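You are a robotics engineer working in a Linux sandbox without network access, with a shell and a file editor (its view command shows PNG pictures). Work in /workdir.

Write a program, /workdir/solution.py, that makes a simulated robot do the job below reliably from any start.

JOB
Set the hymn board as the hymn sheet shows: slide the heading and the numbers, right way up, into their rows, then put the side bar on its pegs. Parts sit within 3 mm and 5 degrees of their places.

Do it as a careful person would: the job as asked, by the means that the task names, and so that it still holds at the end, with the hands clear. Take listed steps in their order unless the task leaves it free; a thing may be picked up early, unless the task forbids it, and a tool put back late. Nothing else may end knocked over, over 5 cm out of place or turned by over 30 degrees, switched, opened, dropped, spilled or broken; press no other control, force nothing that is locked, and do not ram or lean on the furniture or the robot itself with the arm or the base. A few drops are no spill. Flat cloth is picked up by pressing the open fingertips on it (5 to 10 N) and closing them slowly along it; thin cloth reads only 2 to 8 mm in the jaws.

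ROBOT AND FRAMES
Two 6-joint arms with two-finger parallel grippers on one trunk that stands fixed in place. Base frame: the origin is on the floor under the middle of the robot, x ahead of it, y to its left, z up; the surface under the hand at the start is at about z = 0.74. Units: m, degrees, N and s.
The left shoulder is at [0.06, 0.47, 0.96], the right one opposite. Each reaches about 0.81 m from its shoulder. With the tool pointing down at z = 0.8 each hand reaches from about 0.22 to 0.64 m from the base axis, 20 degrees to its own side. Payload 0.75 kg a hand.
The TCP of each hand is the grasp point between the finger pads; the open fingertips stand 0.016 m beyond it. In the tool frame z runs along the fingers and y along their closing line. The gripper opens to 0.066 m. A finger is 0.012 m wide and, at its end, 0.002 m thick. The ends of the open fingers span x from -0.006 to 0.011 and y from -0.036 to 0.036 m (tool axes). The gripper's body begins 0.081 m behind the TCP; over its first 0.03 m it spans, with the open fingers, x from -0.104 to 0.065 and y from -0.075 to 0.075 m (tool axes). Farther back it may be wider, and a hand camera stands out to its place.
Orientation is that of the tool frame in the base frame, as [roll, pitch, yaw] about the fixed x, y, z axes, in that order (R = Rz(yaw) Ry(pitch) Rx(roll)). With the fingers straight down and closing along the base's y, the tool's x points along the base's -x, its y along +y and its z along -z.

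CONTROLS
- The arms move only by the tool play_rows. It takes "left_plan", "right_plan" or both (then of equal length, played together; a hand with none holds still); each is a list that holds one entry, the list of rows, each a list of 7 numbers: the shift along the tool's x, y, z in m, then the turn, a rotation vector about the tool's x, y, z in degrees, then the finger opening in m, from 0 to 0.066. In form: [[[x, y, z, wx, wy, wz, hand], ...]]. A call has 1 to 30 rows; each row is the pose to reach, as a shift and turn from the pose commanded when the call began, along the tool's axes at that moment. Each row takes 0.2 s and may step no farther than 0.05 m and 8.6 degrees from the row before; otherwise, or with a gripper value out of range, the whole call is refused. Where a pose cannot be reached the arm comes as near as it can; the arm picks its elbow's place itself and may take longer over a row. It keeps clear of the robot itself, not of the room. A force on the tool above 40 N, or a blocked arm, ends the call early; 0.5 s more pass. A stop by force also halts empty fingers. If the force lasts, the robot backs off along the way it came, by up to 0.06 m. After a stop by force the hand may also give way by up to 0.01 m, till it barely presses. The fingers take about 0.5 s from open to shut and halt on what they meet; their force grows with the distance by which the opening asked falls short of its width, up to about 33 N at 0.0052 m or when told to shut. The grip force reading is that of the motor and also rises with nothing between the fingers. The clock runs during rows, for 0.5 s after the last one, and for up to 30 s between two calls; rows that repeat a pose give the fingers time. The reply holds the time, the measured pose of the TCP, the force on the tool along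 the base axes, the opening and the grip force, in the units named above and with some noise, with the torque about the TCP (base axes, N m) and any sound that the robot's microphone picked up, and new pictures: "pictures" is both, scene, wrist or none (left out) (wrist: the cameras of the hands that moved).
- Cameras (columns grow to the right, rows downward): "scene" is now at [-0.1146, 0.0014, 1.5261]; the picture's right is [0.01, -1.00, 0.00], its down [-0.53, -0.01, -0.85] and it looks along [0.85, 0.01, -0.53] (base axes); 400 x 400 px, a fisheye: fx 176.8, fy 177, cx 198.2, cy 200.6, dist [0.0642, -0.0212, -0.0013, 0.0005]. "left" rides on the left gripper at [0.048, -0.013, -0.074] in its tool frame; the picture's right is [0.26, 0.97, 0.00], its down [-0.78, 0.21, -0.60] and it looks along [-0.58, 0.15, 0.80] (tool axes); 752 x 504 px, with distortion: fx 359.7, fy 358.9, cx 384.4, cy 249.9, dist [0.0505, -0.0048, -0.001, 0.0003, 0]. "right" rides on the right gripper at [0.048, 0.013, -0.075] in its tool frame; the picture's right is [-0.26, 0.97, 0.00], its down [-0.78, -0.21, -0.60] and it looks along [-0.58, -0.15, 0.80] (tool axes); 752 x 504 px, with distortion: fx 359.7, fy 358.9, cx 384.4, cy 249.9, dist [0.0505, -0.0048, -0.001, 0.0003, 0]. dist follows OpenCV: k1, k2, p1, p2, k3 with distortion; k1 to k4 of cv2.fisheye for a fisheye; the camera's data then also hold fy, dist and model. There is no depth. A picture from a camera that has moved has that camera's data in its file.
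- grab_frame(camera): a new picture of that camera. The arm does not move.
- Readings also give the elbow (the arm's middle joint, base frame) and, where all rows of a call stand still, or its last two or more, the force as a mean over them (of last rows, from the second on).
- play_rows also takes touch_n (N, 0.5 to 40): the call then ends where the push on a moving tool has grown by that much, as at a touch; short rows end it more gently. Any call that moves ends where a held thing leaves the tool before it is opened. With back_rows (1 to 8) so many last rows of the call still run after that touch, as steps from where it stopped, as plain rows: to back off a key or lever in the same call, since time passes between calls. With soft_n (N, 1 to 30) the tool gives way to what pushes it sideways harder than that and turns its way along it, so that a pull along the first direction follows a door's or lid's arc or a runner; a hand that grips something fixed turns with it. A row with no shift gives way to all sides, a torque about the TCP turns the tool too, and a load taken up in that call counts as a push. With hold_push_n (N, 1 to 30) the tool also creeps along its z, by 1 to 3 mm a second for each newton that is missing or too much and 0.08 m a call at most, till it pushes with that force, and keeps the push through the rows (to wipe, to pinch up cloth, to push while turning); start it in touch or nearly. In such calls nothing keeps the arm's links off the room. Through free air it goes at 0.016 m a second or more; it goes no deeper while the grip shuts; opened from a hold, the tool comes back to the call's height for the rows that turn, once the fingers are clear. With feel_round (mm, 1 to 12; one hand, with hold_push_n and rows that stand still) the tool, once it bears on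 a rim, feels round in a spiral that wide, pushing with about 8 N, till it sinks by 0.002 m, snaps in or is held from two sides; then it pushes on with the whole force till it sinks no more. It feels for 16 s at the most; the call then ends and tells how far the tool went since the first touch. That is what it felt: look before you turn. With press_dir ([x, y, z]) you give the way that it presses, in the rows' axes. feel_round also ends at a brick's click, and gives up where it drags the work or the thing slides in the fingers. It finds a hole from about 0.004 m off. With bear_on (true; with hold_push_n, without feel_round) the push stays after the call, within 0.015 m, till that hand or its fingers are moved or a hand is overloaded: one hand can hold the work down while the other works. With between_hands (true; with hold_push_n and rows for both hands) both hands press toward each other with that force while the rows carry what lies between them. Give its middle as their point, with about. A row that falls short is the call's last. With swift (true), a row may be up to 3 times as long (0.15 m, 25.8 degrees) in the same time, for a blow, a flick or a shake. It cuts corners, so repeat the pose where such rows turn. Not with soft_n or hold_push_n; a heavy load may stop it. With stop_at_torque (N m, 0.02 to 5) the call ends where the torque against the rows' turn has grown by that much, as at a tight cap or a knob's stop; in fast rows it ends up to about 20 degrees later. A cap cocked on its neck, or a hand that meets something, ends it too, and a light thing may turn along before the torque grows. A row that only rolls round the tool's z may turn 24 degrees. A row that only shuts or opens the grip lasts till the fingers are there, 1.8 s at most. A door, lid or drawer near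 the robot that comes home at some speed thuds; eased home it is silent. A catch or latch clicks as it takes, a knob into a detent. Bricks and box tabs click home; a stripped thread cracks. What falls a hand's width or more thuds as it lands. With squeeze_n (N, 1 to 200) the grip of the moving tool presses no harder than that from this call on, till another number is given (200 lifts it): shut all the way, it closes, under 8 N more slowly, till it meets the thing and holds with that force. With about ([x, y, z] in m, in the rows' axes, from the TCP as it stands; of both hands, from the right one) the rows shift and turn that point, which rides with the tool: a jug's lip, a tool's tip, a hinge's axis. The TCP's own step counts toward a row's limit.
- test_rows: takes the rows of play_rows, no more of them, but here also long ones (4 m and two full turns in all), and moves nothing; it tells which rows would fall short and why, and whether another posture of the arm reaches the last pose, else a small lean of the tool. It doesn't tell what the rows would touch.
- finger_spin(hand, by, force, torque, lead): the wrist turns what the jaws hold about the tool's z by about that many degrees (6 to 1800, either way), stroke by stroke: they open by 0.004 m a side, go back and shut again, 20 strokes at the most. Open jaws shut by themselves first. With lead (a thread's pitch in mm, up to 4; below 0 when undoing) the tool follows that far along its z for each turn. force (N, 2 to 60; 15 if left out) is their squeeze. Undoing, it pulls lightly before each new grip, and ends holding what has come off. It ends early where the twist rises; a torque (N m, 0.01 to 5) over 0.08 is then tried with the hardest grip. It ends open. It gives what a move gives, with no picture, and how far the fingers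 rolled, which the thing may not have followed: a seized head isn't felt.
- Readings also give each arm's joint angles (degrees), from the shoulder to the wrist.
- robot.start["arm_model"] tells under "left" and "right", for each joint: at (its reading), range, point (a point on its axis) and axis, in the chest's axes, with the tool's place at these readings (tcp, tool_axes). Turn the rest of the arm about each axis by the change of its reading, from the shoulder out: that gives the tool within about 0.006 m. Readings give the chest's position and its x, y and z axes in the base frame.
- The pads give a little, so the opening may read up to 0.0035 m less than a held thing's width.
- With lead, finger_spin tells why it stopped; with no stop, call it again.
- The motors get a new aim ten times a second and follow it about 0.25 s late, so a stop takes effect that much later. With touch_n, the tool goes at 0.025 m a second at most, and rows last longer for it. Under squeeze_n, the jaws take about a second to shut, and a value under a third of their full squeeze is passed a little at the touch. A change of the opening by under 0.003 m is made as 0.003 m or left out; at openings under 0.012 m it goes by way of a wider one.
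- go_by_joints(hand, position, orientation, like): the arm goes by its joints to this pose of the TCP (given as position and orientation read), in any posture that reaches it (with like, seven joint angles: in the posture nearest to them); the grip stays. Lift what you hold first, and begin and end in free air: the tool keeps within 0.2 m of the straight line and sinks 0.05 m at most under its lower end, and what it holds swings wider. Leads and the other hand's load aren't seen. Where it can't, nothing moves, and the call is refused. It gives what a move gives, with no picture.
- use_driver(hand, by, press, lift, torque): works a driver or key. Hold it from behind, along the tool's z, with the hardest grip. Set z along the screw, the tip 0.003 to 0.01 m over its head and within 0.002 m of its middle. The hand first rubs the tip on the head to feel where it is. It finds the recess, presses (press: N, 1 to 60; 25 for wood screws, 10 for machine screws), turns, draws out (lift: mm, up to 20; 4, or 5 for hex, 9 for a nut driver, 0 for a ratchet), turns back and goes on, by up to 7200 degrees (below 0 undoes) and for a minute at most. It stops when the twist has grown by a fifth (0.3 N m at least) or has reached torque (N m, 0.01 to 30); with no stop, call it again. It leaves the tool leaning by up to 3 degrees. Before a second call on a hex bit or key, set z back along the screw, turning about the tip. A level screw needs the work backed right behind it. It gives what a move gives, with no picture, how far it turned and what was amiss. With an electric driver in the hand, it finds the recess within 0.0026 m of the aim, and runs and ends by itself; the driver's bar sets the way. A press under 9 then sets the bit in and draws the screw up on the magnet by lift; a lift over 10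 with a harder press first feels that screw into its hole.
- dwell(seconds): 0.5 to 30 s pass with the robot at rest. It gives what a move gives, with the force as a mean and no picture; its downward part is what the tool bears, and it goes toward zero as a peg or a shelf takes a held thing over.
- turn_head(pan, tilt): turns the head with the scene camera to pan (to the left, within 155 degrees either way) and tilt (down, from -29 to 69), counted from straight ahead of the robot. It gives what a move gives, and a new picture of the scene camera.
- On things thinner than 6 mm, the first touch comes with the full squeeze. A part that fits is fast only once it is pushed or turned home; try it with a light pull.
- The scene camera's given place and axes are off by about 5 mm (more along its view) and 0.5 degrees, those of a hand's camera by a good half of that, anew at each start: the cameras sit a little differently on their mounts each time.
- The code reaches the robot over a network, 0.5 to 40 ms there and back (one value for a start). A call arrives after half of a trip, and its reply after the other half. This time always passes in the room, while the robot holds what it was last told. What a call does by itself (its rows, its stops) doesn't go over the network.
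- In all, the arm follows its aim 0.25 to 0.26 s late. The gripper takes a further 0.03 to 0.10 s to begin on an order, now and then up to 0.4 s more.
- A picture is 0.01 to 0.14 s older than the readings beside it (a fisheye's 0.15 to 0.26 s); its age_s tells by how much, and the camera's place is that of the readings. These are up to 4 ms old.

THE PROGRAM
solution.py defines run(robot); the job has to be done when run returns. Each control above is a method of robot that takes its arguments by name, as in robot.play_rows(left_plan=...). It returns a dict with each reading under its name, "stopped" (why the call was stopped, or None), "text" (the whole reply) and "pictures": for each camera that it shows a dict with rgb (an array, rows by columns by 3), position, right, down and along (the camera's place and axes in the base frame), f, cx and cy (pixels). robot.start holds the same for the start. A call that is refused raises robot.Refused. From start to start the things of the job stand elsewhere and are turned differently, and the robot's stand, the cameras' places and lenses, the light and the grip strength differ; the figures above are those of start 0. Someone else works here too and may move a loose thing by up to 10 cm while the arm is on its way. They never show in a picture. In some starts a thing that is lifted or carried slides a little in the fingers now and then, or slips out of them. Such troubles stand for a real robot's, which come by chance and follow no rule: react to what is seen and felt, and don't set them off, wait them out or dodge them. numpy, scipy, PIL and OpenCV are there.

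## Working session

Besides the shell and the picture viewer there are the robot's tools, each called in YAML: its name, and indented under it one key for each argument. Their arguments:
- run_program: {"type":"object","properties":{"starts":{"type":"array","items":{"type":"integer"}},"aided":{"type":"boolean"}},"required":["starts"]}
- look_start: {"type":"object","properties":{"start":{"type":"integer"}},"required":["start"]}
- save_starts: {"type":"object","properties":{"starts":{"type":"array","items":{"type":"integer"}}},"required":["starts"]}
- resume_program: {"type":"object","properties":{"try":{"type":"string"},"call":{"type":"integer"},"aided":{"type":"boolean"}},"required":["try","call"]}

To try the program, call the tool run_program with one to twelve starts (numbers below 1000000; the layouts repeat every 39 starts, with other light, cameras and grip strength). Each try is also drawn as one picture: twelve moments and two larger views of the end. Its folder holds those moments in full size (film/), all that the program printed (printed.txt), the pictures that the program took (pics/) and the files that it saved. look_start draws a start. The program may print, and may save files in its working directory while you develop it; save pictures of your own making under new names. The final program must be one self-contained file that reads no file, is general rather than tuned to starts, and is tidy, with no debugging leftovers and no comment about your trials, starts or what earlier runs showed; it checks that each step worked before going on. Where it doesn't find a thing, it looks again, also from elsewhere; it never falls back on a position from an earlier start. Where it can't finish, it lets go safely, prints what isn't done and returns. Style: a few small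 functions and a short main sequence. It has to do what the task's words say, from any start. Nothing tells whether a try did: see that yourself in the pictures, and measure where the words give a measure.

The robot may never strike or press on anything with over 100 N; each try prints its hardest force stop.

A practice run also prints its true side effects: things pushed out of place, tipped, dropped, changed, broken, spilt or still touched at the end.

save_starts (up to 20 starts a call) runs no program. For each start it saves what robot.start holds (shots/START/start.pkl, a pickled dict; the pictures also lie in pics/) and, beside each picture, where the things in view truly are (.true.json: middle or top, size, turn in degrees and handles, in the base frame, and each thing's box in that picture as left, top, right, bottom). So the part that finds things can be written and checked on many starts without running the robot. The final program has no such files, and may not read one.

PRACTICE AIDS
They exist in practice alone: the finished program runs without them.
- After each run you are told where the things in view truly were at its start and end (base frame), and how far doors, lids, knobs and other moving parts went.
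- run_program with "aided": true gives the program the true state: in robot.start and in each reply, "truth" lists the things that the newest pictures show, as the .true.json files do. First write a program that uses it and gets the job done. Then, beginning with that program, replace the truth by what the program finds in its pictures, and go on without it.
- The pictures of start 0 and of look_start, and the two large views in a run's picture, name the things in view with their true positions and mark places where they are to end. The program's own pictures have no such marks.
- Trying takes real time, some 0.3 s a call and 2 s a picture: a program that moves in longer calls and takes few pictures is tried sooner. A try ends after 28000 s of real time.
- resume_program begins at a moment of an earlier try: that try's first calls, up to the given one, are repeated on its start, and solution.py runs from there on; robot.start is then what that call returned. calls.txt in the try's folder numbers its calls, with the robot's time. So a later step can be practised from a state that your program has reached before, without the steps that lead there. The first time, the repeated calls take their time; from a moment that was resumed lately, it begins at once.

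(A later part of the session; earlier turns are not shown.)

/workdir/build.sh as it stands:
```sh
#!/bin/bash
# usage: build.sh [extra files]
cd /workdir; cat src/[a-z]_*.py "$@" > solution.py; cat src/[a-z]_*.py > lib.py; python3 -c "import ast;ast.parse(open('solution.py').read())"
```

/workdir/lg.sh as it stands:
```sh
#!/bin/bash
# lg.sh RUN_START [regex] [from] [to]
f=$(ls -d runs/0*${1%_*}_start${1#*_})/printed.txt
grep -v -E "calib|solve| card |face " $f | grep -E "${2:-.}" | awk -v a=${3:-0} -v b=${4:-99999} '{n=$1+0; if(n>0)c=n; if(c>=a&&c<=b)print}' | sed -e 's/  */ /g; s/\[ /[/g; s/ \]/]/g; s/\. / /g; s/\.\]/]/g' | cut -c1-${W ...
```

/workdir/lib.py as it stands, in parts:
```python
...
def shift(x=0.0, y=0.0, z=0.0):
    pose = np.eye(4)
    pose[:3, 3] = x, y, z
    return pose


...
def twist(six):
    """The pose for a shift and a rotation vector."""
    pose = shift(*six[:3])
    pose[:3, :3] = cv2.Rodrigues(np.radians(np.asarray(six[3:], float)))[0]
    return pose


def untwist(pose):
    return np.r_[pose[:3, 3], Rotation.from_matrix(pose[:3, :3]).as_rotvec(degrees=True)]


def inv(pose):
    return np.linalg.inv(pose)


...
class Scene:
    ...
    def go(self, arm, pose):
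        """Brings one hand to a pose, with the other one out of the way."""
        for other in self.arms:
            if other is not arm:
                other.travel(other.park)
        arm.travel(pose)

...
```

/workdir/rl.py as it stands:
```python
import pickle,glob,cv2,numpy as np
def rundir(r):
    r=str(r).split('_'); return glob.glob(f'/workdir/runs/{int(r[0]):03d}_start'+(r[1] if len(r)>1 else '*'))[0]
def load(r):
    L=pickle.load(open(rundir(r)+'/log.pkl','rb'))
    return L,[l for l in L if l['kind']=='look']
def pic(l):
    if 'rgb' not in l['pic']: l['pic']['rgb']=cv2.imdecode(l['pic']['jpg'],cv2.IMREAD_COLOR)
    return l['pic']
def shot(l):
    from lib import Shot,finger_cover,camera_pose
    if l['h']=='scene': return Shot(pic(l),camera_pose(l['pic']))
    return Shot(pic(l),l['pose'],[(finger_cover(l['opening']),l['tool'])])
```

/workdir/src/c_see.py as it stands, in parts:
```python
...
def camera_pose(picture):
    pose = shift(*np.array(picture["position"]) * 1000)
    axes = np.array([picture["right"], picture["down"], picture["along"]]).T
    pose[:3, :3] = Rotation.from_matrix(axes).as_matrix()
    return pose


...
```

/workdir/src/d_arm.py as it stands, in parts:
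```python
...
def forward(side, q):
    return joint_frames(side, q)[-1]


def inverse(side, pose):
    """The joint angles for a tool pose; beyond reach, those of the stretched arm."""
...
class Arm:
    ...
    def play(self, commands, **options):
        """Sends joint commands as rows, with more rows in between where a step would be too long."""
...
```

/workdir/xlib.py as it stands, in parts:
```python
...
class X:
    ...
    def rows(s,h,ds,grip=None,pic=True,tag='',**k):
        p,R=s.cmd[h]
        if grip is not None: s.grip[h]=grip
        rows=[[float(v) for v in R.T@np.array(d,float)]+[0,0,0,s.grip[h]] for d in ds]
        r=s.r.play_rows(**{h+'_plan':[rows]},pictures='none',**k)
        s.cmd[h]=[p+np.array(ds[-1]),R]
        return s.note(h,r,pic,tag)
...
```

View /workdir/v/a.png

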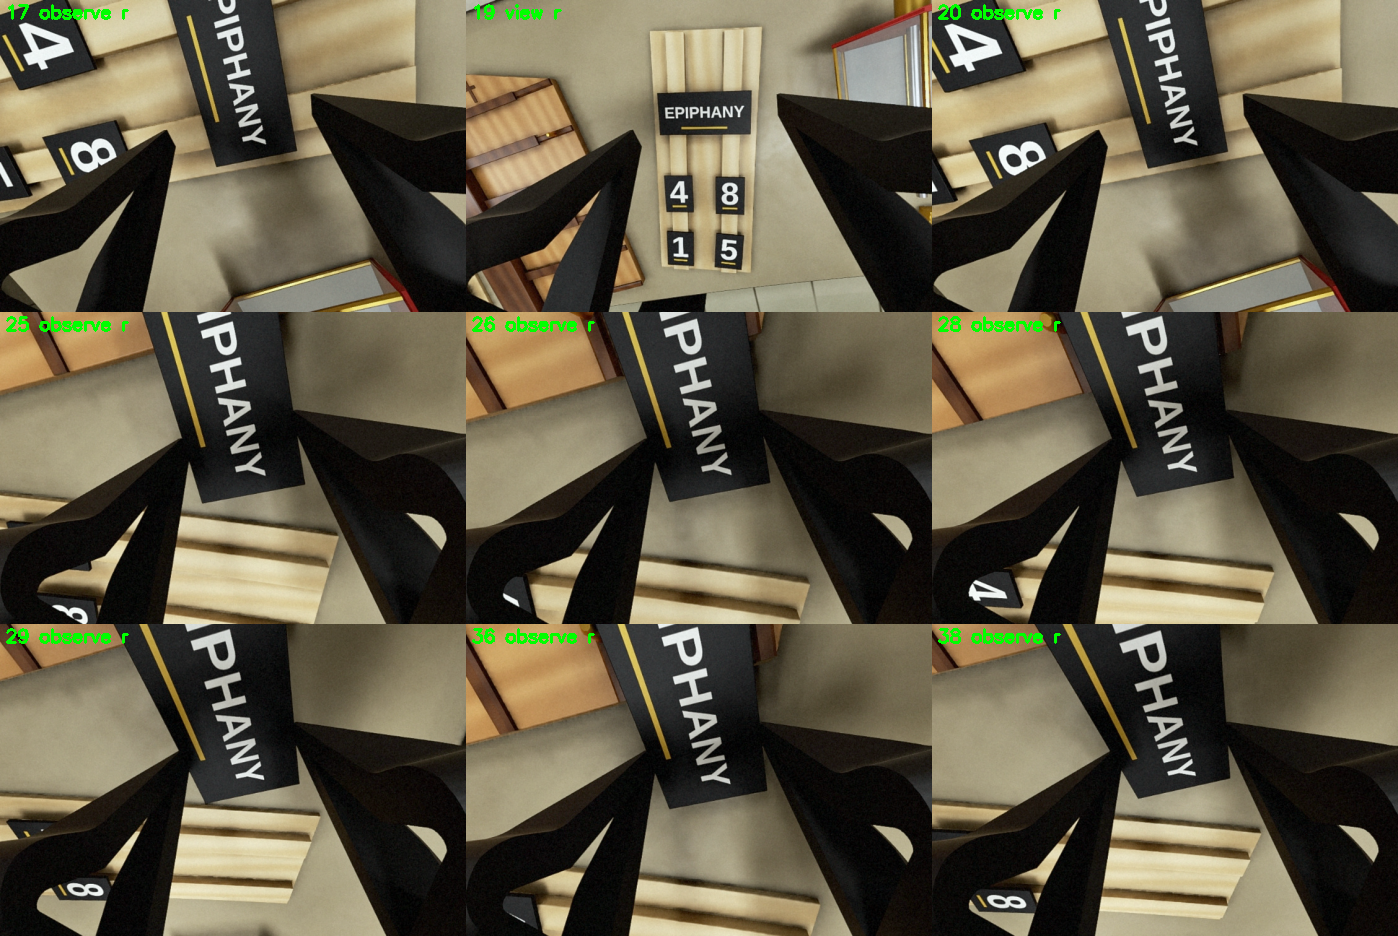

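```bash
cd /workdir && W=110 ./lg.sh 25_2 "carry|SET|trying|shift|push " 0 400 | head -30; echo; W=110 ./lg.sh 25_3 "carry|SET|trying|shift|push " 0 260| head -30; echo;  W=110 ./lg.sh 25_4 "carry|SET|trying|shift|push " 0 400 | head -40
```

```text
51/16 shift [-45 0 0] 0.00 right [-8 -94.4 23.2 180 0 90]
63/18 carry 114.00 0.00 right [180 -20 -0] [36.67 -0] [105 100.8 12.5 0 -2 0]
97/25 push 0.00 right [90 -20 -0] 62
108/27 push 0.00 right [90 -20 -0] 23
117/29 SET 100.80 56.31
117/29 shift [39.39 2.71 0.16] 0.00 right [-8 -137.4 23.2 180 0 90]
129/31 carry 38.00 0.25 right [90 -12 -0] [-0 -5.32] [81 39.8 10.5 0 0 0]
149/36 push 0.00 right [90 -20 -0] 23
159/38 SET 39.80 47.71
159/38 carry 38.00 0.00 right [90 -20 -0] [-0 -6.67] [81 39.8 10.5 0 0 0]
trying again: the right arm was stopped: stopped in row 11 (right hand): the held thing left the tool; the com
177/42 carry 38.00 0.00 right [90 -20 -0] [-0 -6.67] [81 39.8 10.5 0 0 0]
198/47 push 0.00 right [90 -20 -0] 23
207/49 push 0.00 right [90 -20 -0] 23
216/51 SET 39.80 50.72
216/51 carry 38.00 2.50 left [90 -20 -0] [-0 -6.67] [-30 -172.2 16.5 0 0 0]
237/56 carry 38.00 0.00 right [90 -20 -0] [-0 -6.67] [81 39.8 10.5 0 0 0]
trying again: the right arm was stopped: stopped in row 13 (right hand): the held thing left the tool; the com
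266/60 carry 38.00 0.00 right [90 -20 -0] [-0 -6.67] [81 39.8 10.5 0 0 0]
283/65 push 0.00 right [90 -20 -0] 23
292/67 SET 39.80 56.41
292/67 carry 38.00 2.50 left [90 -20 -0] [-0 -6.67] [-30 -172.2 16.5 0 0 0]
323/72 carry 38.00 0.00 right [90 -20 -0] [-0 -6.67] [81 -21.2 10.5 0 0 0]
trying again: the right arm was stopped: stopped in row 2 (right hand): the force on the tool passed its limit
339/75 carry 38.00 0.00 right [90 -20 -0] [-0 -6.67] [81 -21.2 10.5 0 0 0]
trying again: a part is not where it was
367/79 carry 38.00 0.00 right [90 -20 -0] [-0 -6.67] [81 -21.2 10.5 0 0 0]
trying again: the right arm was stopped: stopped in row 3 (right hand): the force on the tool passed its limit
380/82 carry 38.00 0.00 right [90 -20 -0] [-0 -6.67] [81 -21.2 10.5 0 0 0]
trying again: the right arm was stopped: stopped in row 3 (right hand): the force on the tool passed its limit

55/18 carry 114.00 0.00 right [180 -20 -0] [36.67 -0] [105 100.8 12.5 0 -2 0]
76/23 push 0.00 right [90 -20 -0] 62
87/25 push 0.00 right [90 -20 -0] 23
96/27 SET 100.80 55.89
96/27 carry 38.00 0.41 right [-90 -12 0] [0 5.32] [81 39.8 10.5 0 0 0]
119/32 push 0.00 right [90 -20 -0] 23
129/34 SET 39.80 48.99
129/34 carry 38.00 0.18 right [90 -20 -0] [-0 -6.67] [81 39.8 10.5 0 0 0]
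148/39 push 0.00 right [90 -20 -0] 23
157/41 SET 39.80 47.32
157/41 carry 38.00 1.02 left [90 -31 -0] [-0 -8.43] [81 39.8 10.5 0 0 0]
trying again: the board is not where it was
177/46 carry 38.00 1.22 left [90 -31 -0] [-0 -8.43] [81 39.8 10.5 0 0 0]
207/51 push 0.00 right [90 -20 -0] 23
217/53 SET 39.80 56.29
217/53 carry 38.00 0.97 left [90 -12 -0] [-0 -5.32] [81 -21.2 10.5 0 0 0]
241/58 push 0.00 right [90 -20 -0] 23
trying again: the board is not where it was
252/61 carry 38.00 0.00 left [90 -20 -0] [-0 -6.67] [81 -21.2 10.5 0 0 0]
trying again: a part is not where it was
260/64 carry 38.00 0.00 left [90 -20 -0] [-0 -6.67] [81 -21.2 10.5 0 0 0]
trying again: a part is not where it was

50/16 carry 114.00 0.00 right [180 -20 -0] [36.67 -0] [105 100.8 12.5 0 -2 0]
trying again: the board is not where it was
109/27 carry 114.00 0.00 right [180 -20 -0] [36.67 -0] [105 100.8 12.5 0 -2 0]
132/32 push 0.30 right [90 -31 -0] 62
143/34 push 0.85 right [90 -31 -0] 23
152/36 SET 100.80 56.28
152/36 carry 38.00 1.69 right [90 -4 -0] [-0 -3.92] [81 39.8 10.5 0 0 0]
171/41 push 0.00 right [90 -20 -0] 23
180/43 SET 39.80 46.19
180/43 carry 38.00 0.00 right [90 -20 -0] [-0 -6.67] [81 39.8 10.5 0 0 0]
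trying again: a part is not where it was
188/46 carry 38.00 0.00 right [90 -20 -0] [-0 -6.67] [81 39.8 10.5 0 0 0]
207/51 push 0.00 right [90 -20 -0] 23
216/53 SET 39.80 47.01
216/53 carry 38.00 2.50 left [90 -20 -0] [-0 -6.67] [0 -172.2 16.5 0 0 180]
235/58 carry 38.00 0.00 right [90 -20 -0] [-0 -6.67] [81 39.8 10.5 0 0 0]
257/63 push 0.00 right [90 -20 -0] 23
267/65 SET 39.80 56.68
267/65 carry 38.00 1.60 left [90 -20 -0] [-0 -6.67] [81 -21.2 10.5 0 0 0]
296/70 push 0.00 right [90 -20 -0] 23
306/72 SET -21.20 47.49
306/72 carry 38.00 0.37 left [90 -20 -0] [-0 -6.67] [81 -21.2 10.5 0 0 0]
327/77 carry 38.00 0.00 right [90 -20 -0] [-0 -6.67] [81 -21.2 10.5 0 0 0]
364/82 carry 38.00 0.00 right [90 -20 -0] [-0 -6.67] [81 -21.2 10.5 0 0 0]
trying again: a part is not where it was
393/86 push 0.00 right [90 -20 -0] 23
trying again: a part is not where it was
```

```bash
cd /workdir && W=110 ./lg.sh 25_6 "carry|SET|trying|shift|push " 0 800 | head -60; echo; W=110 ./lg.sh 25_7 . 40 160| head -60
```

```text
49/16 carry 114.00 3.14 right [180 -31 -0] [55.43 -0] [105 100.8 12.5 0 -2 0]
trying again: a part is not where it was
147/27 carry 114.00 3.14 right [180 -31 -0] [55.43 -0] [105 100.8 12.5 0 -2 0]
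trying again: the right arm was stopped: stopped in row 3 (right hand): the held thing left the tool; the comm
209/36 carry 114.00 5.80 right [180 -26 -0] [37.64 -0] [5 -51.7 16.5 0 0 0]
229/41 carry 114.00 2.93 left [0 -31 -0] [21.57 0] [105 100.8 12.5 0 -2 0]
258/46 push 1.31 left [90 -31 -0] 62
trying again: the left arm did not get where it was sent
270/48 push 1.48 left [90 -31 -0] 62
trying again: a part is not where it was
284/52 carry 114.00 2.56 left [0 -31 -0] [21.57 0] [105 100.8 12.5 0 -2 0]
trying again: the left arm was stopped: stopped in row 7 (left hand): the held thing left the tool; the comman
305/56 push 0.30 left [90 -31 -0] 62
316/58 push 0.10 left [90 -26 -0] 23
326/60 SET 100.80 56.56
326/60 carry 38.00 0.00 left [90 -20 -0] [-0 -6.67] [81 39.8 10.5 0 0 0]
trying again: a part is not where it was
335/63 carry 38.00 0.00 left [90 -20 -0] [-0 -6.67] [81 39.8 10.5 0 0 0]
trying again: the part does not go in
408/79 carry 38.00 0.00 left [90 -20 -0] [-0 -6.67] [81 39.8 10.5 0 0 0]
trying again: the part does not go in
469/95 carry 38.00 0.00 left [90 -20 -0] [-0 -6.67] [81 39.8 10.5 0 0 0]
499/100 push 0.00 left [90 -20 -0] 23
508/102 SET 39.80 48.33
508/102 carry 38.00 0.00 left [90 -20 -0] [-0 -6.67] [81 39.8 10.5 0 0 0]
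trying again: a part is not where it was
517/105 carry 38.00 0.00 left [90 -20 -0] [-0 -6.67] [81 39.8 10.5 0 0 0]
549/110 push 0.00 left [90 -20 -0] 23
558/112 SET 39.80 50.29
558/112 carry 38.00 0.55 left [90 -20 -0] [-0 -6.67] [81 39.8 10.5 0 0 0]
575/117 push 0.00 left [90 -20 -0] 23
584/119 SET 39.80 56.42
584/119 carry 38.00 0.25 left [-90 -12 0] [0 5.32] [81 -21.2 10.5 0 0 0]
606/124 push 0.00 left [90 -20 -0] 23
616/126 SET -21.20 50.85
616/126 carry 38.00 0.25 left [-90 -12 0] [0 5.32] [81 -21.2 10.5 0 0 0]
640/131 push 0.00 left [90 -20 -0] 23
650/133 SET -21.20 51.31
650/133 carry 38.00 0.00 left [90 -20 -0] [-0 -6.67] [81 -21.2 10.5 0 0 0]
trying again: a part is not where it was
659/136 carry 38.00 0.56 left [90 -20 -0] [-0 -6.67] [81 -21.2 10.5 0 0 0]
689/141 push 0.00 left [90 -20 -0] 23
698/143 SET -21.20 56.42
698/143 carry 38.00 0.25 left [-90 -12 0] [0 5.32] [81 -82.2 10.5 0 0 0]
trying again: a part is not where it was
708/146 carry 38.00 0.25 left [-90 -12 0] [0 5.32] [81 -82.2 10.5 0 0 0]
732/151 push 0.00 left [90 -20 -0] 23
742/153 SET -82.20 50.41
742/153 carry 38.00 0.00 right [90 -20 -0] [-0 -6.67] [81 -82.2 10.5 0 0 0]
trying again: a part is not where it was
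753/156 carry 38.00 2.00 right [90 -4 -0] [-0 -3.92] [81 -82.2 10.5 0 0 0]
trying again: the right arm was stopped: stopped in row 3 (right hand): the force on the tool passed its limit
769/159 carry 38.00 0.00 right [90 -20 -0] [-0 -6.67] [81 -82.2 10.5 0 0 0]
trying again: a part is not where it was
779/162 carry 38.00 0.00 right [90 -20 -0] [-0 -6.67] [81 -82.2 10.5 0 0 0]
trying again: the right arm was stopped: stopped in row 3 (right hand): the force on the tool passed its limit
795/165 carry 38.00 0.00 right [90 -20 -0] [-0 -6.67] [81 -82.2 10.5 0 0 0]
trying again: a part is not where it was

47/15 tiles 12
47/15 likeness [0.99 0.99 0.99 1 1 1 1 0.99 1 0.99 0.99 0.99] [1 6 2 5 0 3 7 9 4 8 10 11] [0 0 0 0 0 0 0 0 0 0
47/15 shift [-30 0 0] 0.00 left [-8 27.6 23.2 180 0 90]
50/16 board 0.60 367 [472 123.4 739.6 -0.2 -0.1 -88.2] [0.91 -0.76 -0.37 -0.17 -0.12 0.1]
54/16 lag [-13.52 -7.62 -7.83] [13.4 -6.9 -1]
55/16 lag [-3.41 -4.09 -7.85] [10.3 -1.9 -0.6]
56/16 lag [-3.54 -4.01 -7.7] [0.4 7.1 6.1]
60/17 find [440.6 128.3 740 0 0 -88.2] 0.74 578 [450.6 124.6 739.7 -0.1 -0.3 -87.4]
60/17 carry 114.00 1.75 right [180 -31 -0] [55.43 -0] [105 100.8 12.5 0 -2 0]
64/18 part 1.00 0.93 555 [214.6 46.2 11.6 0.3 0.6 1.3] [0.97 -0.29 -0.41 1.16 -0.03 -0.08] [0.1 0.1 0.16 -0.18
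67/18 at True [-0.3 -0.9 -0 0.1 0.1 0.2]
68/18 shut 51.50 [-0.3 -1.4 -0.5 0.1 -0 0.2]
70/19 part 0.80 0.96 402 [215.4 45.9 48.2 0.3 0.4 1] [-0.29 -1.36 0.41 -0.05 0.38 -0.09] [-0.04 -0.12 0.03 1.4
72/20 part 0.78 0.95 398 [127.4 97.9 30.8 -0.6 -3.6 0.1] [-0.19 -0.29 0.17 -0.05 -0.01 -0.02] [-0.07 -0.12 0.4
73/20 aim True [1.1 -0 0.9 -0.1 -0.2 -0.2]
74/20 down [-1 2.3 1.3 0.5 -0.1 -0.1] [-10.4 -6.7 2.4]
75/20 down [7.9 4.7 -0.6 0.2 -0.4 -0.3] [-13.1 -10.2 3.3]
76/21 board 0.69 29 [451.6 126.8 739.3 0 -0.2 -86.7] [-2.21 1.09 -0.37 0.09 0.06 0.73]
76/21 part 0.77 0.96 401 [112.9 105 14.9 -0.1 0.7 0.2] [0.14 -0.54 2.74 -0.24 3.09 0.58] [-0.09 -0.16 0.33 2.0
76/21 miss [7.89 4.04 4.18]
79/22 part 0.78 0.95 395 [127.4 101.9 32.7 0 -3.2 -0.2] [-0.34 0.07 0.16 -0.1 -0.16 -0.12] [-0.1 -0.16 0.34 2.
81/22 aim True [0.6 -0.3 -0.7 0.1 0.1 -0.2]
82/22 down [0.5 0.5 2 0.1 -0.1 0.1] [-10.7 -7.6 1.8]
83/22 down [0.6 0.7 0.5 -0.2 -0.1 -0.2] [-11.6 -8 1.3]
84/23 board 0.73 36 [451.3 126.9 739 0 -0.2 -86.8] [-2.34 0.84 -0.7 0.1 0.11 0.59]
84/23 part 0.65 0.94 374 [105.4 101.5 19.8 -0.2 5.2 -0.5] [0.16 -0 6.78 -0.02 7.28 -0.2] [-0.38 -0.35 -1.44 1.
84/23 miss [0.61 1 12.04]
87/24 part 0.78 0.91 363 [127.1 100.3 33.6 -0.5 -2.5 -0.2] [-0.25 -0.04 0.31 -0.4 0.62 -0.18] [-0.25 -0.27 0.0
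100/24 aim False [1.2 -1.3 -5.7 -0.1 -0.7 -0.2]
102/25 part 0.77 0.90 347 [126.5 101.6 36.8 -0.3 -1 -1.3] [-0.39 1.11 1.88 -0.34 2.05 -1.44] [-0.36 -0.33 -0.0
115/25 aim False [-1.1 2.4 9.6 0.7 0.6 0.4]
117/26 part 0.59 0.91 340 [125.7 100.5 44.3 -2.1 6.3 1] [0.07 -0.74 7.84 -2.28 9.24 1.08] [-1.3 -0.99 -3.21 5.
130/26 aim False [8.9 -9.7 7.1 0.3 0.3 0.2]
132/27 part 0.59 0.90 339 [131.8 93.1 59.9 1.9 8.6 1.4] [0.19 -1.11 9.83 1.03 11.07 0.99] [-1.92 -1.62 -4.75 3
145/27 aim False [125 -154.2 -17.7 -1.4 0.4 1.5]
trying again: the part does not go in
148/27 trouble
155/28 find [450.6 124.6 740 0 0 -87.4] 0.74 615 [451 125.1 740 -0 -0.4 -87.1]
158/29 twins 0.98 [515.5 -84.6 752.7 0.1 0.4 -95.1]
158/29 carry 114.00 1.75 right [180 -31 -0] [55.43 -0] [105 100.8 12.5 0 -2 0]
```

```bash
cd /workdir && cat > tn.py <<'E'
import sys
from lib import *
from rl import *
np.set_printoptions(suppress=True,precision=2,linewidth=200)
ALL=[]
for r in sys.argv[1:]:
    L,P=load(r)
    for h in ('left','right'):
        T=[l['items'] for l in L if l['kind']=='trace' and l['items'][0]=='nudge' and l['items'][1]==h]
        if len(T)<10: continue
        q,n,c0,c1,dq=(np.array([t[k] for t in T]) for k in range(2,7))
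        ALL.append((q,n,c0,c1,dq))
        ok=(np.abs(n).max(1)<1.2)
        print(r,h,ok.sum(),'bias',np.array([np.median((np.sign(n)*(dq-n))[ok&(n[:,j]!=0),j]) for j in range(6)]),'sd used',np.array([np.std((np.sign(n)*(dq-n))[ok&(n[:,j]!=0),j]) for j in range(6)]),'sd unused',np.array([np.std(dq[ok&(n[:,j]==0),j]) for j in range(6)]))
q,n,c0,c1,dq=(np.vstack([a[k] for a in ALL]) for k in range(5)); ok=(np.abs(n).max(1)<1.2)
for lo,hi in ((20,45),(45,60),(60,80),(80,100),(100,150)):
    m=ok&(q[:,2]>lo)&(q[:,2]<=hi)
    print(lo,hi,m.sum(),'bias',np.array([np.median((np.sign(n)*(dq-n))[m&(n[:,j]!=0),j]) for j in range(6)]),'sd used',np.array([np.std((np.sign(n)*(dq-n))[m&(n[:,j]!=0),j]) for j in range(6)]),'unused',np.array([np.std(dq[m&(n[:,j]==0),j]) for j in range(6)]))
E
python3 tn.py 25_1 25_2 25_3 25_4 25_6 25_7 2>/dev/null
```

```text
25_1 right 145 bias [-0.07 -0.16  0.05  0.04  0.2   0.06] sd used [0.15 0.24 0.59 0.16 0.45 0.26] sd unused [0.05 0.27 0.5  0.12 0.32 0.24]
25_2 left 17 bias [-0.04 -0.16 -0.02 -0.13  0.04 -0.08] sd used [0.09 0.16 0.12 0.1  0.08 0.  ] sd unused [0.02 0.07 0.11 0.29 0.15 0.27]
25_2 right 63 bias [-0.13 -0.17 -0.1  -0.26 -0.1  -0.14] sd used [0.1  0.43 0.27 0.18 0.37 0.49] sd unused [0.08 0.13 0.18 0.18 0.24 0.25]
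25_3 left 22 bias [-0.04 -0.08  0.07 -0.16  0.18   nan] sd used [0.07 0.13 0.29 0.   0.12  nan] sd unused [0.06 0.17 0.37 0.44 0.37 0.45]
25_3 right 13 bias [-0.04 -0.01  0.1   0.19  0.02   nan] sd used [0.07 0.35 0.26 0.46 0.38  nan] sd unused [0.06 0.07 0.54 0.09 0.37 0.18]
25_4 left 44 bias [-0.03 -0.06  0.14 -0.11  0.04 -0.22] sd used [0.09 0.17 0.29 0.16 0.37 0.  ] sd unused [0.04 0.12 0.28 0.17 0.23 0.19]
25_4 right 115 bias [ 0.03 -0.2  -0.21 -0.05 -0.1  -0.4 ] sd used [0.11 0.19 0.32 0.21 0.29 0.25] sd unused [0.03 0.14 0.22 0.15 0.26 0.26]
25_6 left 99 bias [-0.05 -0.11 -0.   -0.18 -0.09   nan] sd used [0.07 0.22 0.3  0.27 0.28  nan] sd unused [0.05 0.12 0.36 0.17 0.27 0.23]
25_6 right 48 bias [-0.02 -0.15  0.12 -0.24 -0.29 -0.06] sd used [0.24 0.42 0.38 0.18 1.28 0.68] sd unused [0.04 0.28 0.58 0.18 0.37 0.26]
25_7 right 144 bias [-0.09 -0.34 -0.27 -0.31 -0.09 -0.51] sd used [0.08 0.24 0.59 0.36 0.5  0.42] sd unused [0.07 0.24 0.61 0.2  0.43 0.34]
20 45 239 bias [-0.05 -0.14  0.26 -0.05  0.14  0.05] sd used [0.13 0.31 0.59 0.17 0.66 0.23] unused [0.06 0.27 0.7  0.11 0.45 0.2 ]
45 60 92 bias [-0.08 -0.13  0.1  -0.02  0.03 -0.14] sd used [0.16 0.19 0.38 0.18 0.38 0.26] unused [0.04 0.16 0.28 0.15 0.31 0.21]
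60 80 255 bias [-0.07 -0.26 -0.2  -0.26 -0.09 -0.51] sd used [0.1  0.19 0.28 0.32 0.31 0.37] unused [0.05 0.1  0.19 0.18 0.24 0.29]
80 100 94 bias [-0.14 -0.19 -0.16 -0.31 -0.2  -0.19] sd used [0.09 0.4  0.24 0.26 0.32 0.65] unused [0.05 0.04 0.15 0.25 0.18 0.31]
100 150 30 bias [ 0.04 -0.02 -0.09  0.13 -0.04   nan] sd used [0.09 0.19 0.17 0.45 0.18  nan] unused [0.05 0.05 0.15 0.44 0.18 0.49]
```

```bash
cd /workdir && cat > dev_exp.py <<'E'


def set_hymn_board(scene):
    import time
    arm = scene.arms[1]
    def watch(tag, n=10):
        qs = [arm.q]
        for _ in range(n):
            pic = scene.robot.r.grab_frame(camera=arm.name)["pictures"][arm.name]
            qs.append(inverse(arm.side, camera_pose(pic) @ inv(arm.stated_mount)))
            time.sleep(0.1)
        arm.q = qs[-1]
        d = np.array(qs) - q0
        print(tag, 'cmd', (inverse(arm.side, arm.command) - q0).round(2))
        for j in (1, 2, 4, 5):
            print('   ', j, d[:, j].round(2))
    q0 = np.array([32, 58, 40, 18, 72, 114.])
    scene.go(arm, forward(-1, q0))
    watch('arrive')
    for j, d in ((2, 0), (2, -0.6), (2, 0), (2, 0.6), (2, 0.6), (4, 0.5), (4, 0)):
        c = inverse(arm.side, arm.command); g = c.copy(); g[j] += d
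        arm.play([(c + g) / 2, g, g])
        watch(f'nudge {j} {d}')
E
./build.sh dev.py dev_exp.py
```

```text
(no output)
```

run_program:
  starts: [7]

```text
start 7: the program ran to its end; ended at 43 s after 93 calls; force stops 0; side effects: none; picture: runs/026_start7/film.png
truly, at the start (base frame, m): hymn board middle [0.457, 0.115, 0.754], turned -90.0 degrees; side bar middle [0.459, 0.458, 0.747], turned -98.0 degrees; number card middle [0.362, 0.284, 0.754], turned -88.0 degrees; number card middle [0.445, 0.351, 0.754], turned -91.0 degrees; number card middle [0.444, 0.283, 0.754], turned -92.0 degrees; number card middle [0.281, 0.353, 0.754], turned -93.0 degrees; number card middle [0.527, 0.35, 0.754], turned -89.0 degrees; number card middle [0.297, -0.136, 0.754], turned -91.0 degrees; number card middle [0.28, 0.285, 0.754], turned -90.0 degrees; number card middle [0.379, -0.134, 0.754], turned -88.0 degrees; number card middle [0.363, 0.352, 0.754], turned -91.0 degrees; number card middle [0.526, 0.282, 0.754], turned -92.0 degrees; number card middle [0.296, -0.068, 0.754], turned -89.0 degrees; number card middle [0.378, -0.066, 0.754], turned -87.0 degrees; heading card middle [0.485, -0.097, 0.754], turned -88.0 degrees; card rest middle [0.403, 0.318, 0.746], turned -91.0 degrees
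truly, at the end (base frame, m): hymn board middle [0.457, 0.115, 0.754], turned -90.0 degrees; side bar middle [0.459, 0.458, 0.747], turned -98.0 degrees; number card middle [0.362, 0.284, 0.754], turned -88.0 degrees; number card middle [0.445, 0.351, 0.754], turned -91.0 degrees; number card middle [0.444, 0.283, 0.754], turned -92.0 degrees; number card middle [0.281, 0.353, 0.754], turned -93.0 degrees; number card middle [0.527, 0.35, 0.754], turned -89.0 degrees; number card middle [0.297, -0.136, 0.754], turned -91.0 degrees; number card middle [0.28, 0.285, 0.754], turned -90.0 degrees; number card middle [0.379, -0.134, 0.754], turned -88.0 degrees; number card middle [0.363, 0.352, 0.754], turned -91.0 degrees; number card middle [0.526, 0.282, 0.754], turned -92.0 degrees; number card middle [0.296, -0.068, 0.754], turned -89.0 degrees; number card middle [0.378, -0.066, 0.754], turned -87.0 degrees; heading card middle [0.485, -0.097, 0.754], turned -88.0 degrees; brass keeper middle [0.297, -0.415, 0.748], turned -98.0 degrees
  2 [0.46 0.27 0.28 0.28 0.28 0.28 0.28 0.28 0.28 0.28 0.28]
    4 [-0.23 -0.09 -0.1  -0.1  -0.1  -0.1  -0.1  -0.1  -0.1  -0.1  -0.1 ]
    5 [-0.32 -0.33 -0.33 -0.33 -0.33 -0.33 -0.33 -0.33 -0.33 -0.33 -0.33]
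nudge 2 0 cmd [-0.15 -0.51 -0.13  0.18 -0.17 -0.18]
    1 [-0.39 -0.28 -0.28 -0.28 -0.28 -0.28 -0.28 -0.28 -0.28 -0.28 -0.28]
    2 [0.46 0.28 0.28 0.28 0.28 0.28 0.27 0.27 0.27 0.27 0.27]
    4 [-0.23 -0.09 -0.09 -0.09 -0.09 -0.09 -0.09 -0.09 -0.09 -0.09 -0.09]
    5 [-0.32 -0.33 -0.33 -0.33 -0.33 -0.33 -0.33 -0.33 -0.33 -0.33 -0.33]
nudge 2 -0.6 cmd [-0.15 -0.51 -0.73  0.18 -0.17 -0.18]
    1 [0.07 0.13 0.13 0.13 0.13 0.13 0.13 0.13 0.13 0.13 0.13]
    2 [-0.12 -0.21 -0.2  -0.2  -0.2  -0.2  -0.2  -0.2  -0.2  -0.2  -0.2 ]
    4 [0.11 0.25 0.25 0.25 0.25 0.25 0.25 0.25 0.25 0.25 0.25]
    5 [ 0.02 -0.06 -0.06 -0.06 -0.06 -0.06 -0.06 -0.06 -0.06 -0.06 -0.06]
nudge 2 0 cmd [-0.15 -0.51 -0.73  0.18 -0.17 -0.18]
    1 [0.07 0.13 0.13 0.13 0.13 0.13 0.13 0.13 0.13 0.13 0.13]
    2 [-0.12 -0.2  -0.2  -0.2  -0.2  -0.2  -0.2  -0.2  -0.2  -0.2  -0.2 ]
    4 [0.11 0.25 0.25 0.25 0.25 0.25 0.25 0.25 0.25 0.24 0.24]
    5 [ 0.02 -0.06 -0.06 -0.06 -0.06 -0.06 -0.06 -0.06 -0.06 -0.06 -0.06]
nudge 2 0.6 cmd [-0.15 -0.51 -0.13  0.18 -0.17 -0.18]
    1 [0.09 0.15 0.15 0.15 0.15 0.15 0.15 0.15 0.15 0.15 0.15]
    2 [0.82 0.76 0.76 0.76 0.76 0.76 0.76 0.76 0.76 0.76 0.76]
    4 [-0.2  -0.11 -0.11 -0.11 -0.11 -0.11 -0.11 -0.11 -0.11 -0.11 -0.11]
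    5 [-0.11 -0.1  -0.1  -0.1  -0.1  -0.1  -0.1  -0.1  -0.1  -0.1  -0.1 ]
nudge 2 0.6 cmd [-0.15 -0.51  0.47  0.18 -0.17 -0.18]
    1 [0.06 0.23 0.23 0.23 0.23 0.23 0.23 0.23 0.23 0.23 0.23]
    2 [0.8  0.49 0.49 0.49 0.49 0.49 0.49 0.49 0.49 0.49 0.49]
    4 [0.2  0.44 0.44 0.44 0.44 0.44 0.44 0.44 0.44 0.44 0.44]
    5 [-0.21 -0.15 -0.15 -0.15 -0.15 -0.15 -0.15 -0.15 -0.15 -0.15 -0.15]
nudge 4 0.5 cmd [-0.15 -0.51  0.47  0.18  0.33 -0.18]
    1 [0.05 0.23 0.23 0.23 0.23 0.23 0.23 0.23 0.23 0.23 0.23]
    2 [1.48 1.2  1.2  1.2  1.2  1.2  1.2  1.2  1.2  1.2  1.2 ]
    4 [-0.18  0.06  0.06  0.06  0.06  0.06  0.06  0.06  0.06  0.06  0.06]
    5 [-0.1  -0.13 -0.13 -0.13 -0.13 -0.13 -0.13 -0.13 -0.13 -0.13 -0.13]
nudge 4 0 cmd [-0.15 -0.51  0.47  0.18  0.33 -0.18]
    1 [0.03 0.23 0.23 0.23 0.23 0.23 0.23 0.23 0.23 0.23 0.23]
    2 [1.55 1.2  1.2  1.2  1.2  1.2  1.2  1.2  1.2  1.2  1.2 ]
    4 [-0.22  0.06  0.06  0.06  0.06  0.06  0.06  0.06  0.06  0.06  0.06]
    5 [-0.11 -0.13 -0.13 -0.13 -0.13 -0.13 -0.13 -0.13 -0.13 -0.13 -0.13]
```

```bash
cd /workdir && cat > tj.py <<'E'
import sys
from lib import *
from rl import *
np.set_printoptions(suppress=True,precision=2,linewidth=200)
L,P=load(sys.argv[1]); h=sys.argv[2]; side=1 if h=='left' else -1
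def pose(r):
    p=shift(*np.array(r[h+'_position'])*1000); p[:3,:3]=Rotation.from_euler('xyz',r[h+'_orientation'],degrees=True).as_matrix(); return p
C=[l for l in L if l['kind']=='call' and int(sys.argv[3])<=l['n']<=int(sys.argv[4]) and l['name']=='play_rows']
for l in C:
    p=pose(l['r']); q=inverse(side,p); rows=l['args'][h+'_plan'][0]; j=np.delete(l['r'][h+'_joint angles'],2)
    cmd=inverse(side,p@twist(np.array(rows[-1][:6])*[1000,1000,1000,1,1,1]))-q
    print(l['n'],'dcmd',cmd,'j',j,'q-j',q-j,'pose-fk',untwist(inv(forward(side,j))@p))
E
python3 tj.py 26 right 0 100; python3 tj.py 25_1 right 97 108
```

```text
97 dcmd [ 0.26  2.94 -3.25  0.04  0.33  0.26] j [ 31.5  61.8  43.7  18.   67.7 112.8] q-j [ 0.03 -0.2   0.26 -0.05 -0.01  0.03] pose-fk [ 0.04 -0.6  -0.66  0.03 -0.07 -0.  ]
98 dcmd [ 0.14  0.   -0.35  0.    0.   -0.  ] j [ 31.7  62.1  43.3  18.   68.  112.9] q-j [ 0.03 -0.15  0.1  -0.15 -0.01  0.12] pose-fk [ 0.15  0.03 -0.94 -0.1  -0.1   0.02]
99 dcmd [ 0.   -1.52 -0.06 -0.    0.03  0.01] j [ 31.7  62.1  43.2  18.1  68.  112.8] q-j [ 0.   -0.14  0.11 -0.04  0.02  0.04] pose-fk [ 0.09 -0.13 -0.8  -0.02 -0.03  0.01]
100 dcmd [-0.36 -0.09 -0.02 -0.02  0.01  0.01] j [ 31.7  62.   43.1  18.1  68.2 112.6] q-j [-0.   -0.13  0.22 -0.03 -0.04  0.06] pose-fk [-0.31 -0.36 -0.25  0.03 -0.05  0.08]
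101 dcmd [-0.11  0.   -0.56 -0.    0.    0.  ] j [ 31.6  62.   42.5  18.2  68.2 112.8] q-j [-0.01 -0.14  0.27 -0.12 -0.11  0.11] pose-fk [-0.66 -0.15 -0.15 -0.04 -0.12  0.11]
102 dcmd [-0.   -0.    0.65 -0.   -0.    0.  ] j [ 31.6  62.   43.2  18.1  67.8 112.6] q-j [-0.05 -0.08  0.12 -0.11  0.12  0.13] pose-fk [-1.   -0.21 -0.39  0.08 -0.16  0.15]
103 dcmd [ 0.    0.    0.    0.31  0.24 -0.  ] j [ 31.6  61.9  43.7  18.5  67.7 112.7] q-j [-0.04 -0.09  0.13 -0.03 -0.    0.02] pose-fk [-0.46 -0.01 -0.39  0.   -0.04  0.06]
104 dcmd [ 0.   -0.19 -0.01 -0.42  0.    0.  ] j [ 31.6  61.9  43.7  18.   68.  112.8] q-j [-0.07 -0.09  0.01 -0.03  0.04  0.03] pose-fk [-0.39  0.52 -1.   -0.06 -0.    0.07]
105 dcmd [ 0.32 -0.   -0.52  0.02 -0.   -0.01] j [ 31.6  61.9  43.5  18.1  68.1 112.6] q-j [-0.08 -0.11 -0.01 -0.07  0.12 -0.02] pose-fk [-0.52  0.45 -1.29 -0.03 -0.05 -0.  ]
106 dcmd [ 0.    0.    0.    0.29 -0.31 -0.  ] j [ 31.6  61.9  42.8  18.2  68.1 112.6] q-j [-0.04 -0.17  0.14 -0.09  0.01  0.06] pose-fk [-0.35  0.13 -1.06 -0.05 -0.07  0.06]
107 dcmd [-0.01  1.69  0.58 -0.   -0.04 -0.01] j [ 31.6  61.9  43.4  18.3  67.7 112.6] q-j [-0.06 -0.1   0.07 -0.01  0.07 -0.01] pose-fk [-0.41  0.1  -0.85  0.02 -0.02  0.04]
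108 dcmd [-0.    0.   -0.   -0.    0.21  0.  ] j [ 31.6  61.9  43.5  18.3  67.8 112.7] q-j [-0.03 -0.2   0.22 -0.03 -0.01  0.08] pose-fk [-0.23 -0.09 -1.08 -0.02 -0.03  0.1 ]Traceback (most recent call last):
  File "/workdir/tj.py", line 10, in <module>
    p=pose(l['r']); q=inverse(side,p); rows=l['args'][h+'_plan'][0]; j=np.delete(l['r'][h+'_joint angles'],2)
                                            ~~~~~~~~~^^^^^^^^^^^
KeyError: 'right_plan'
```

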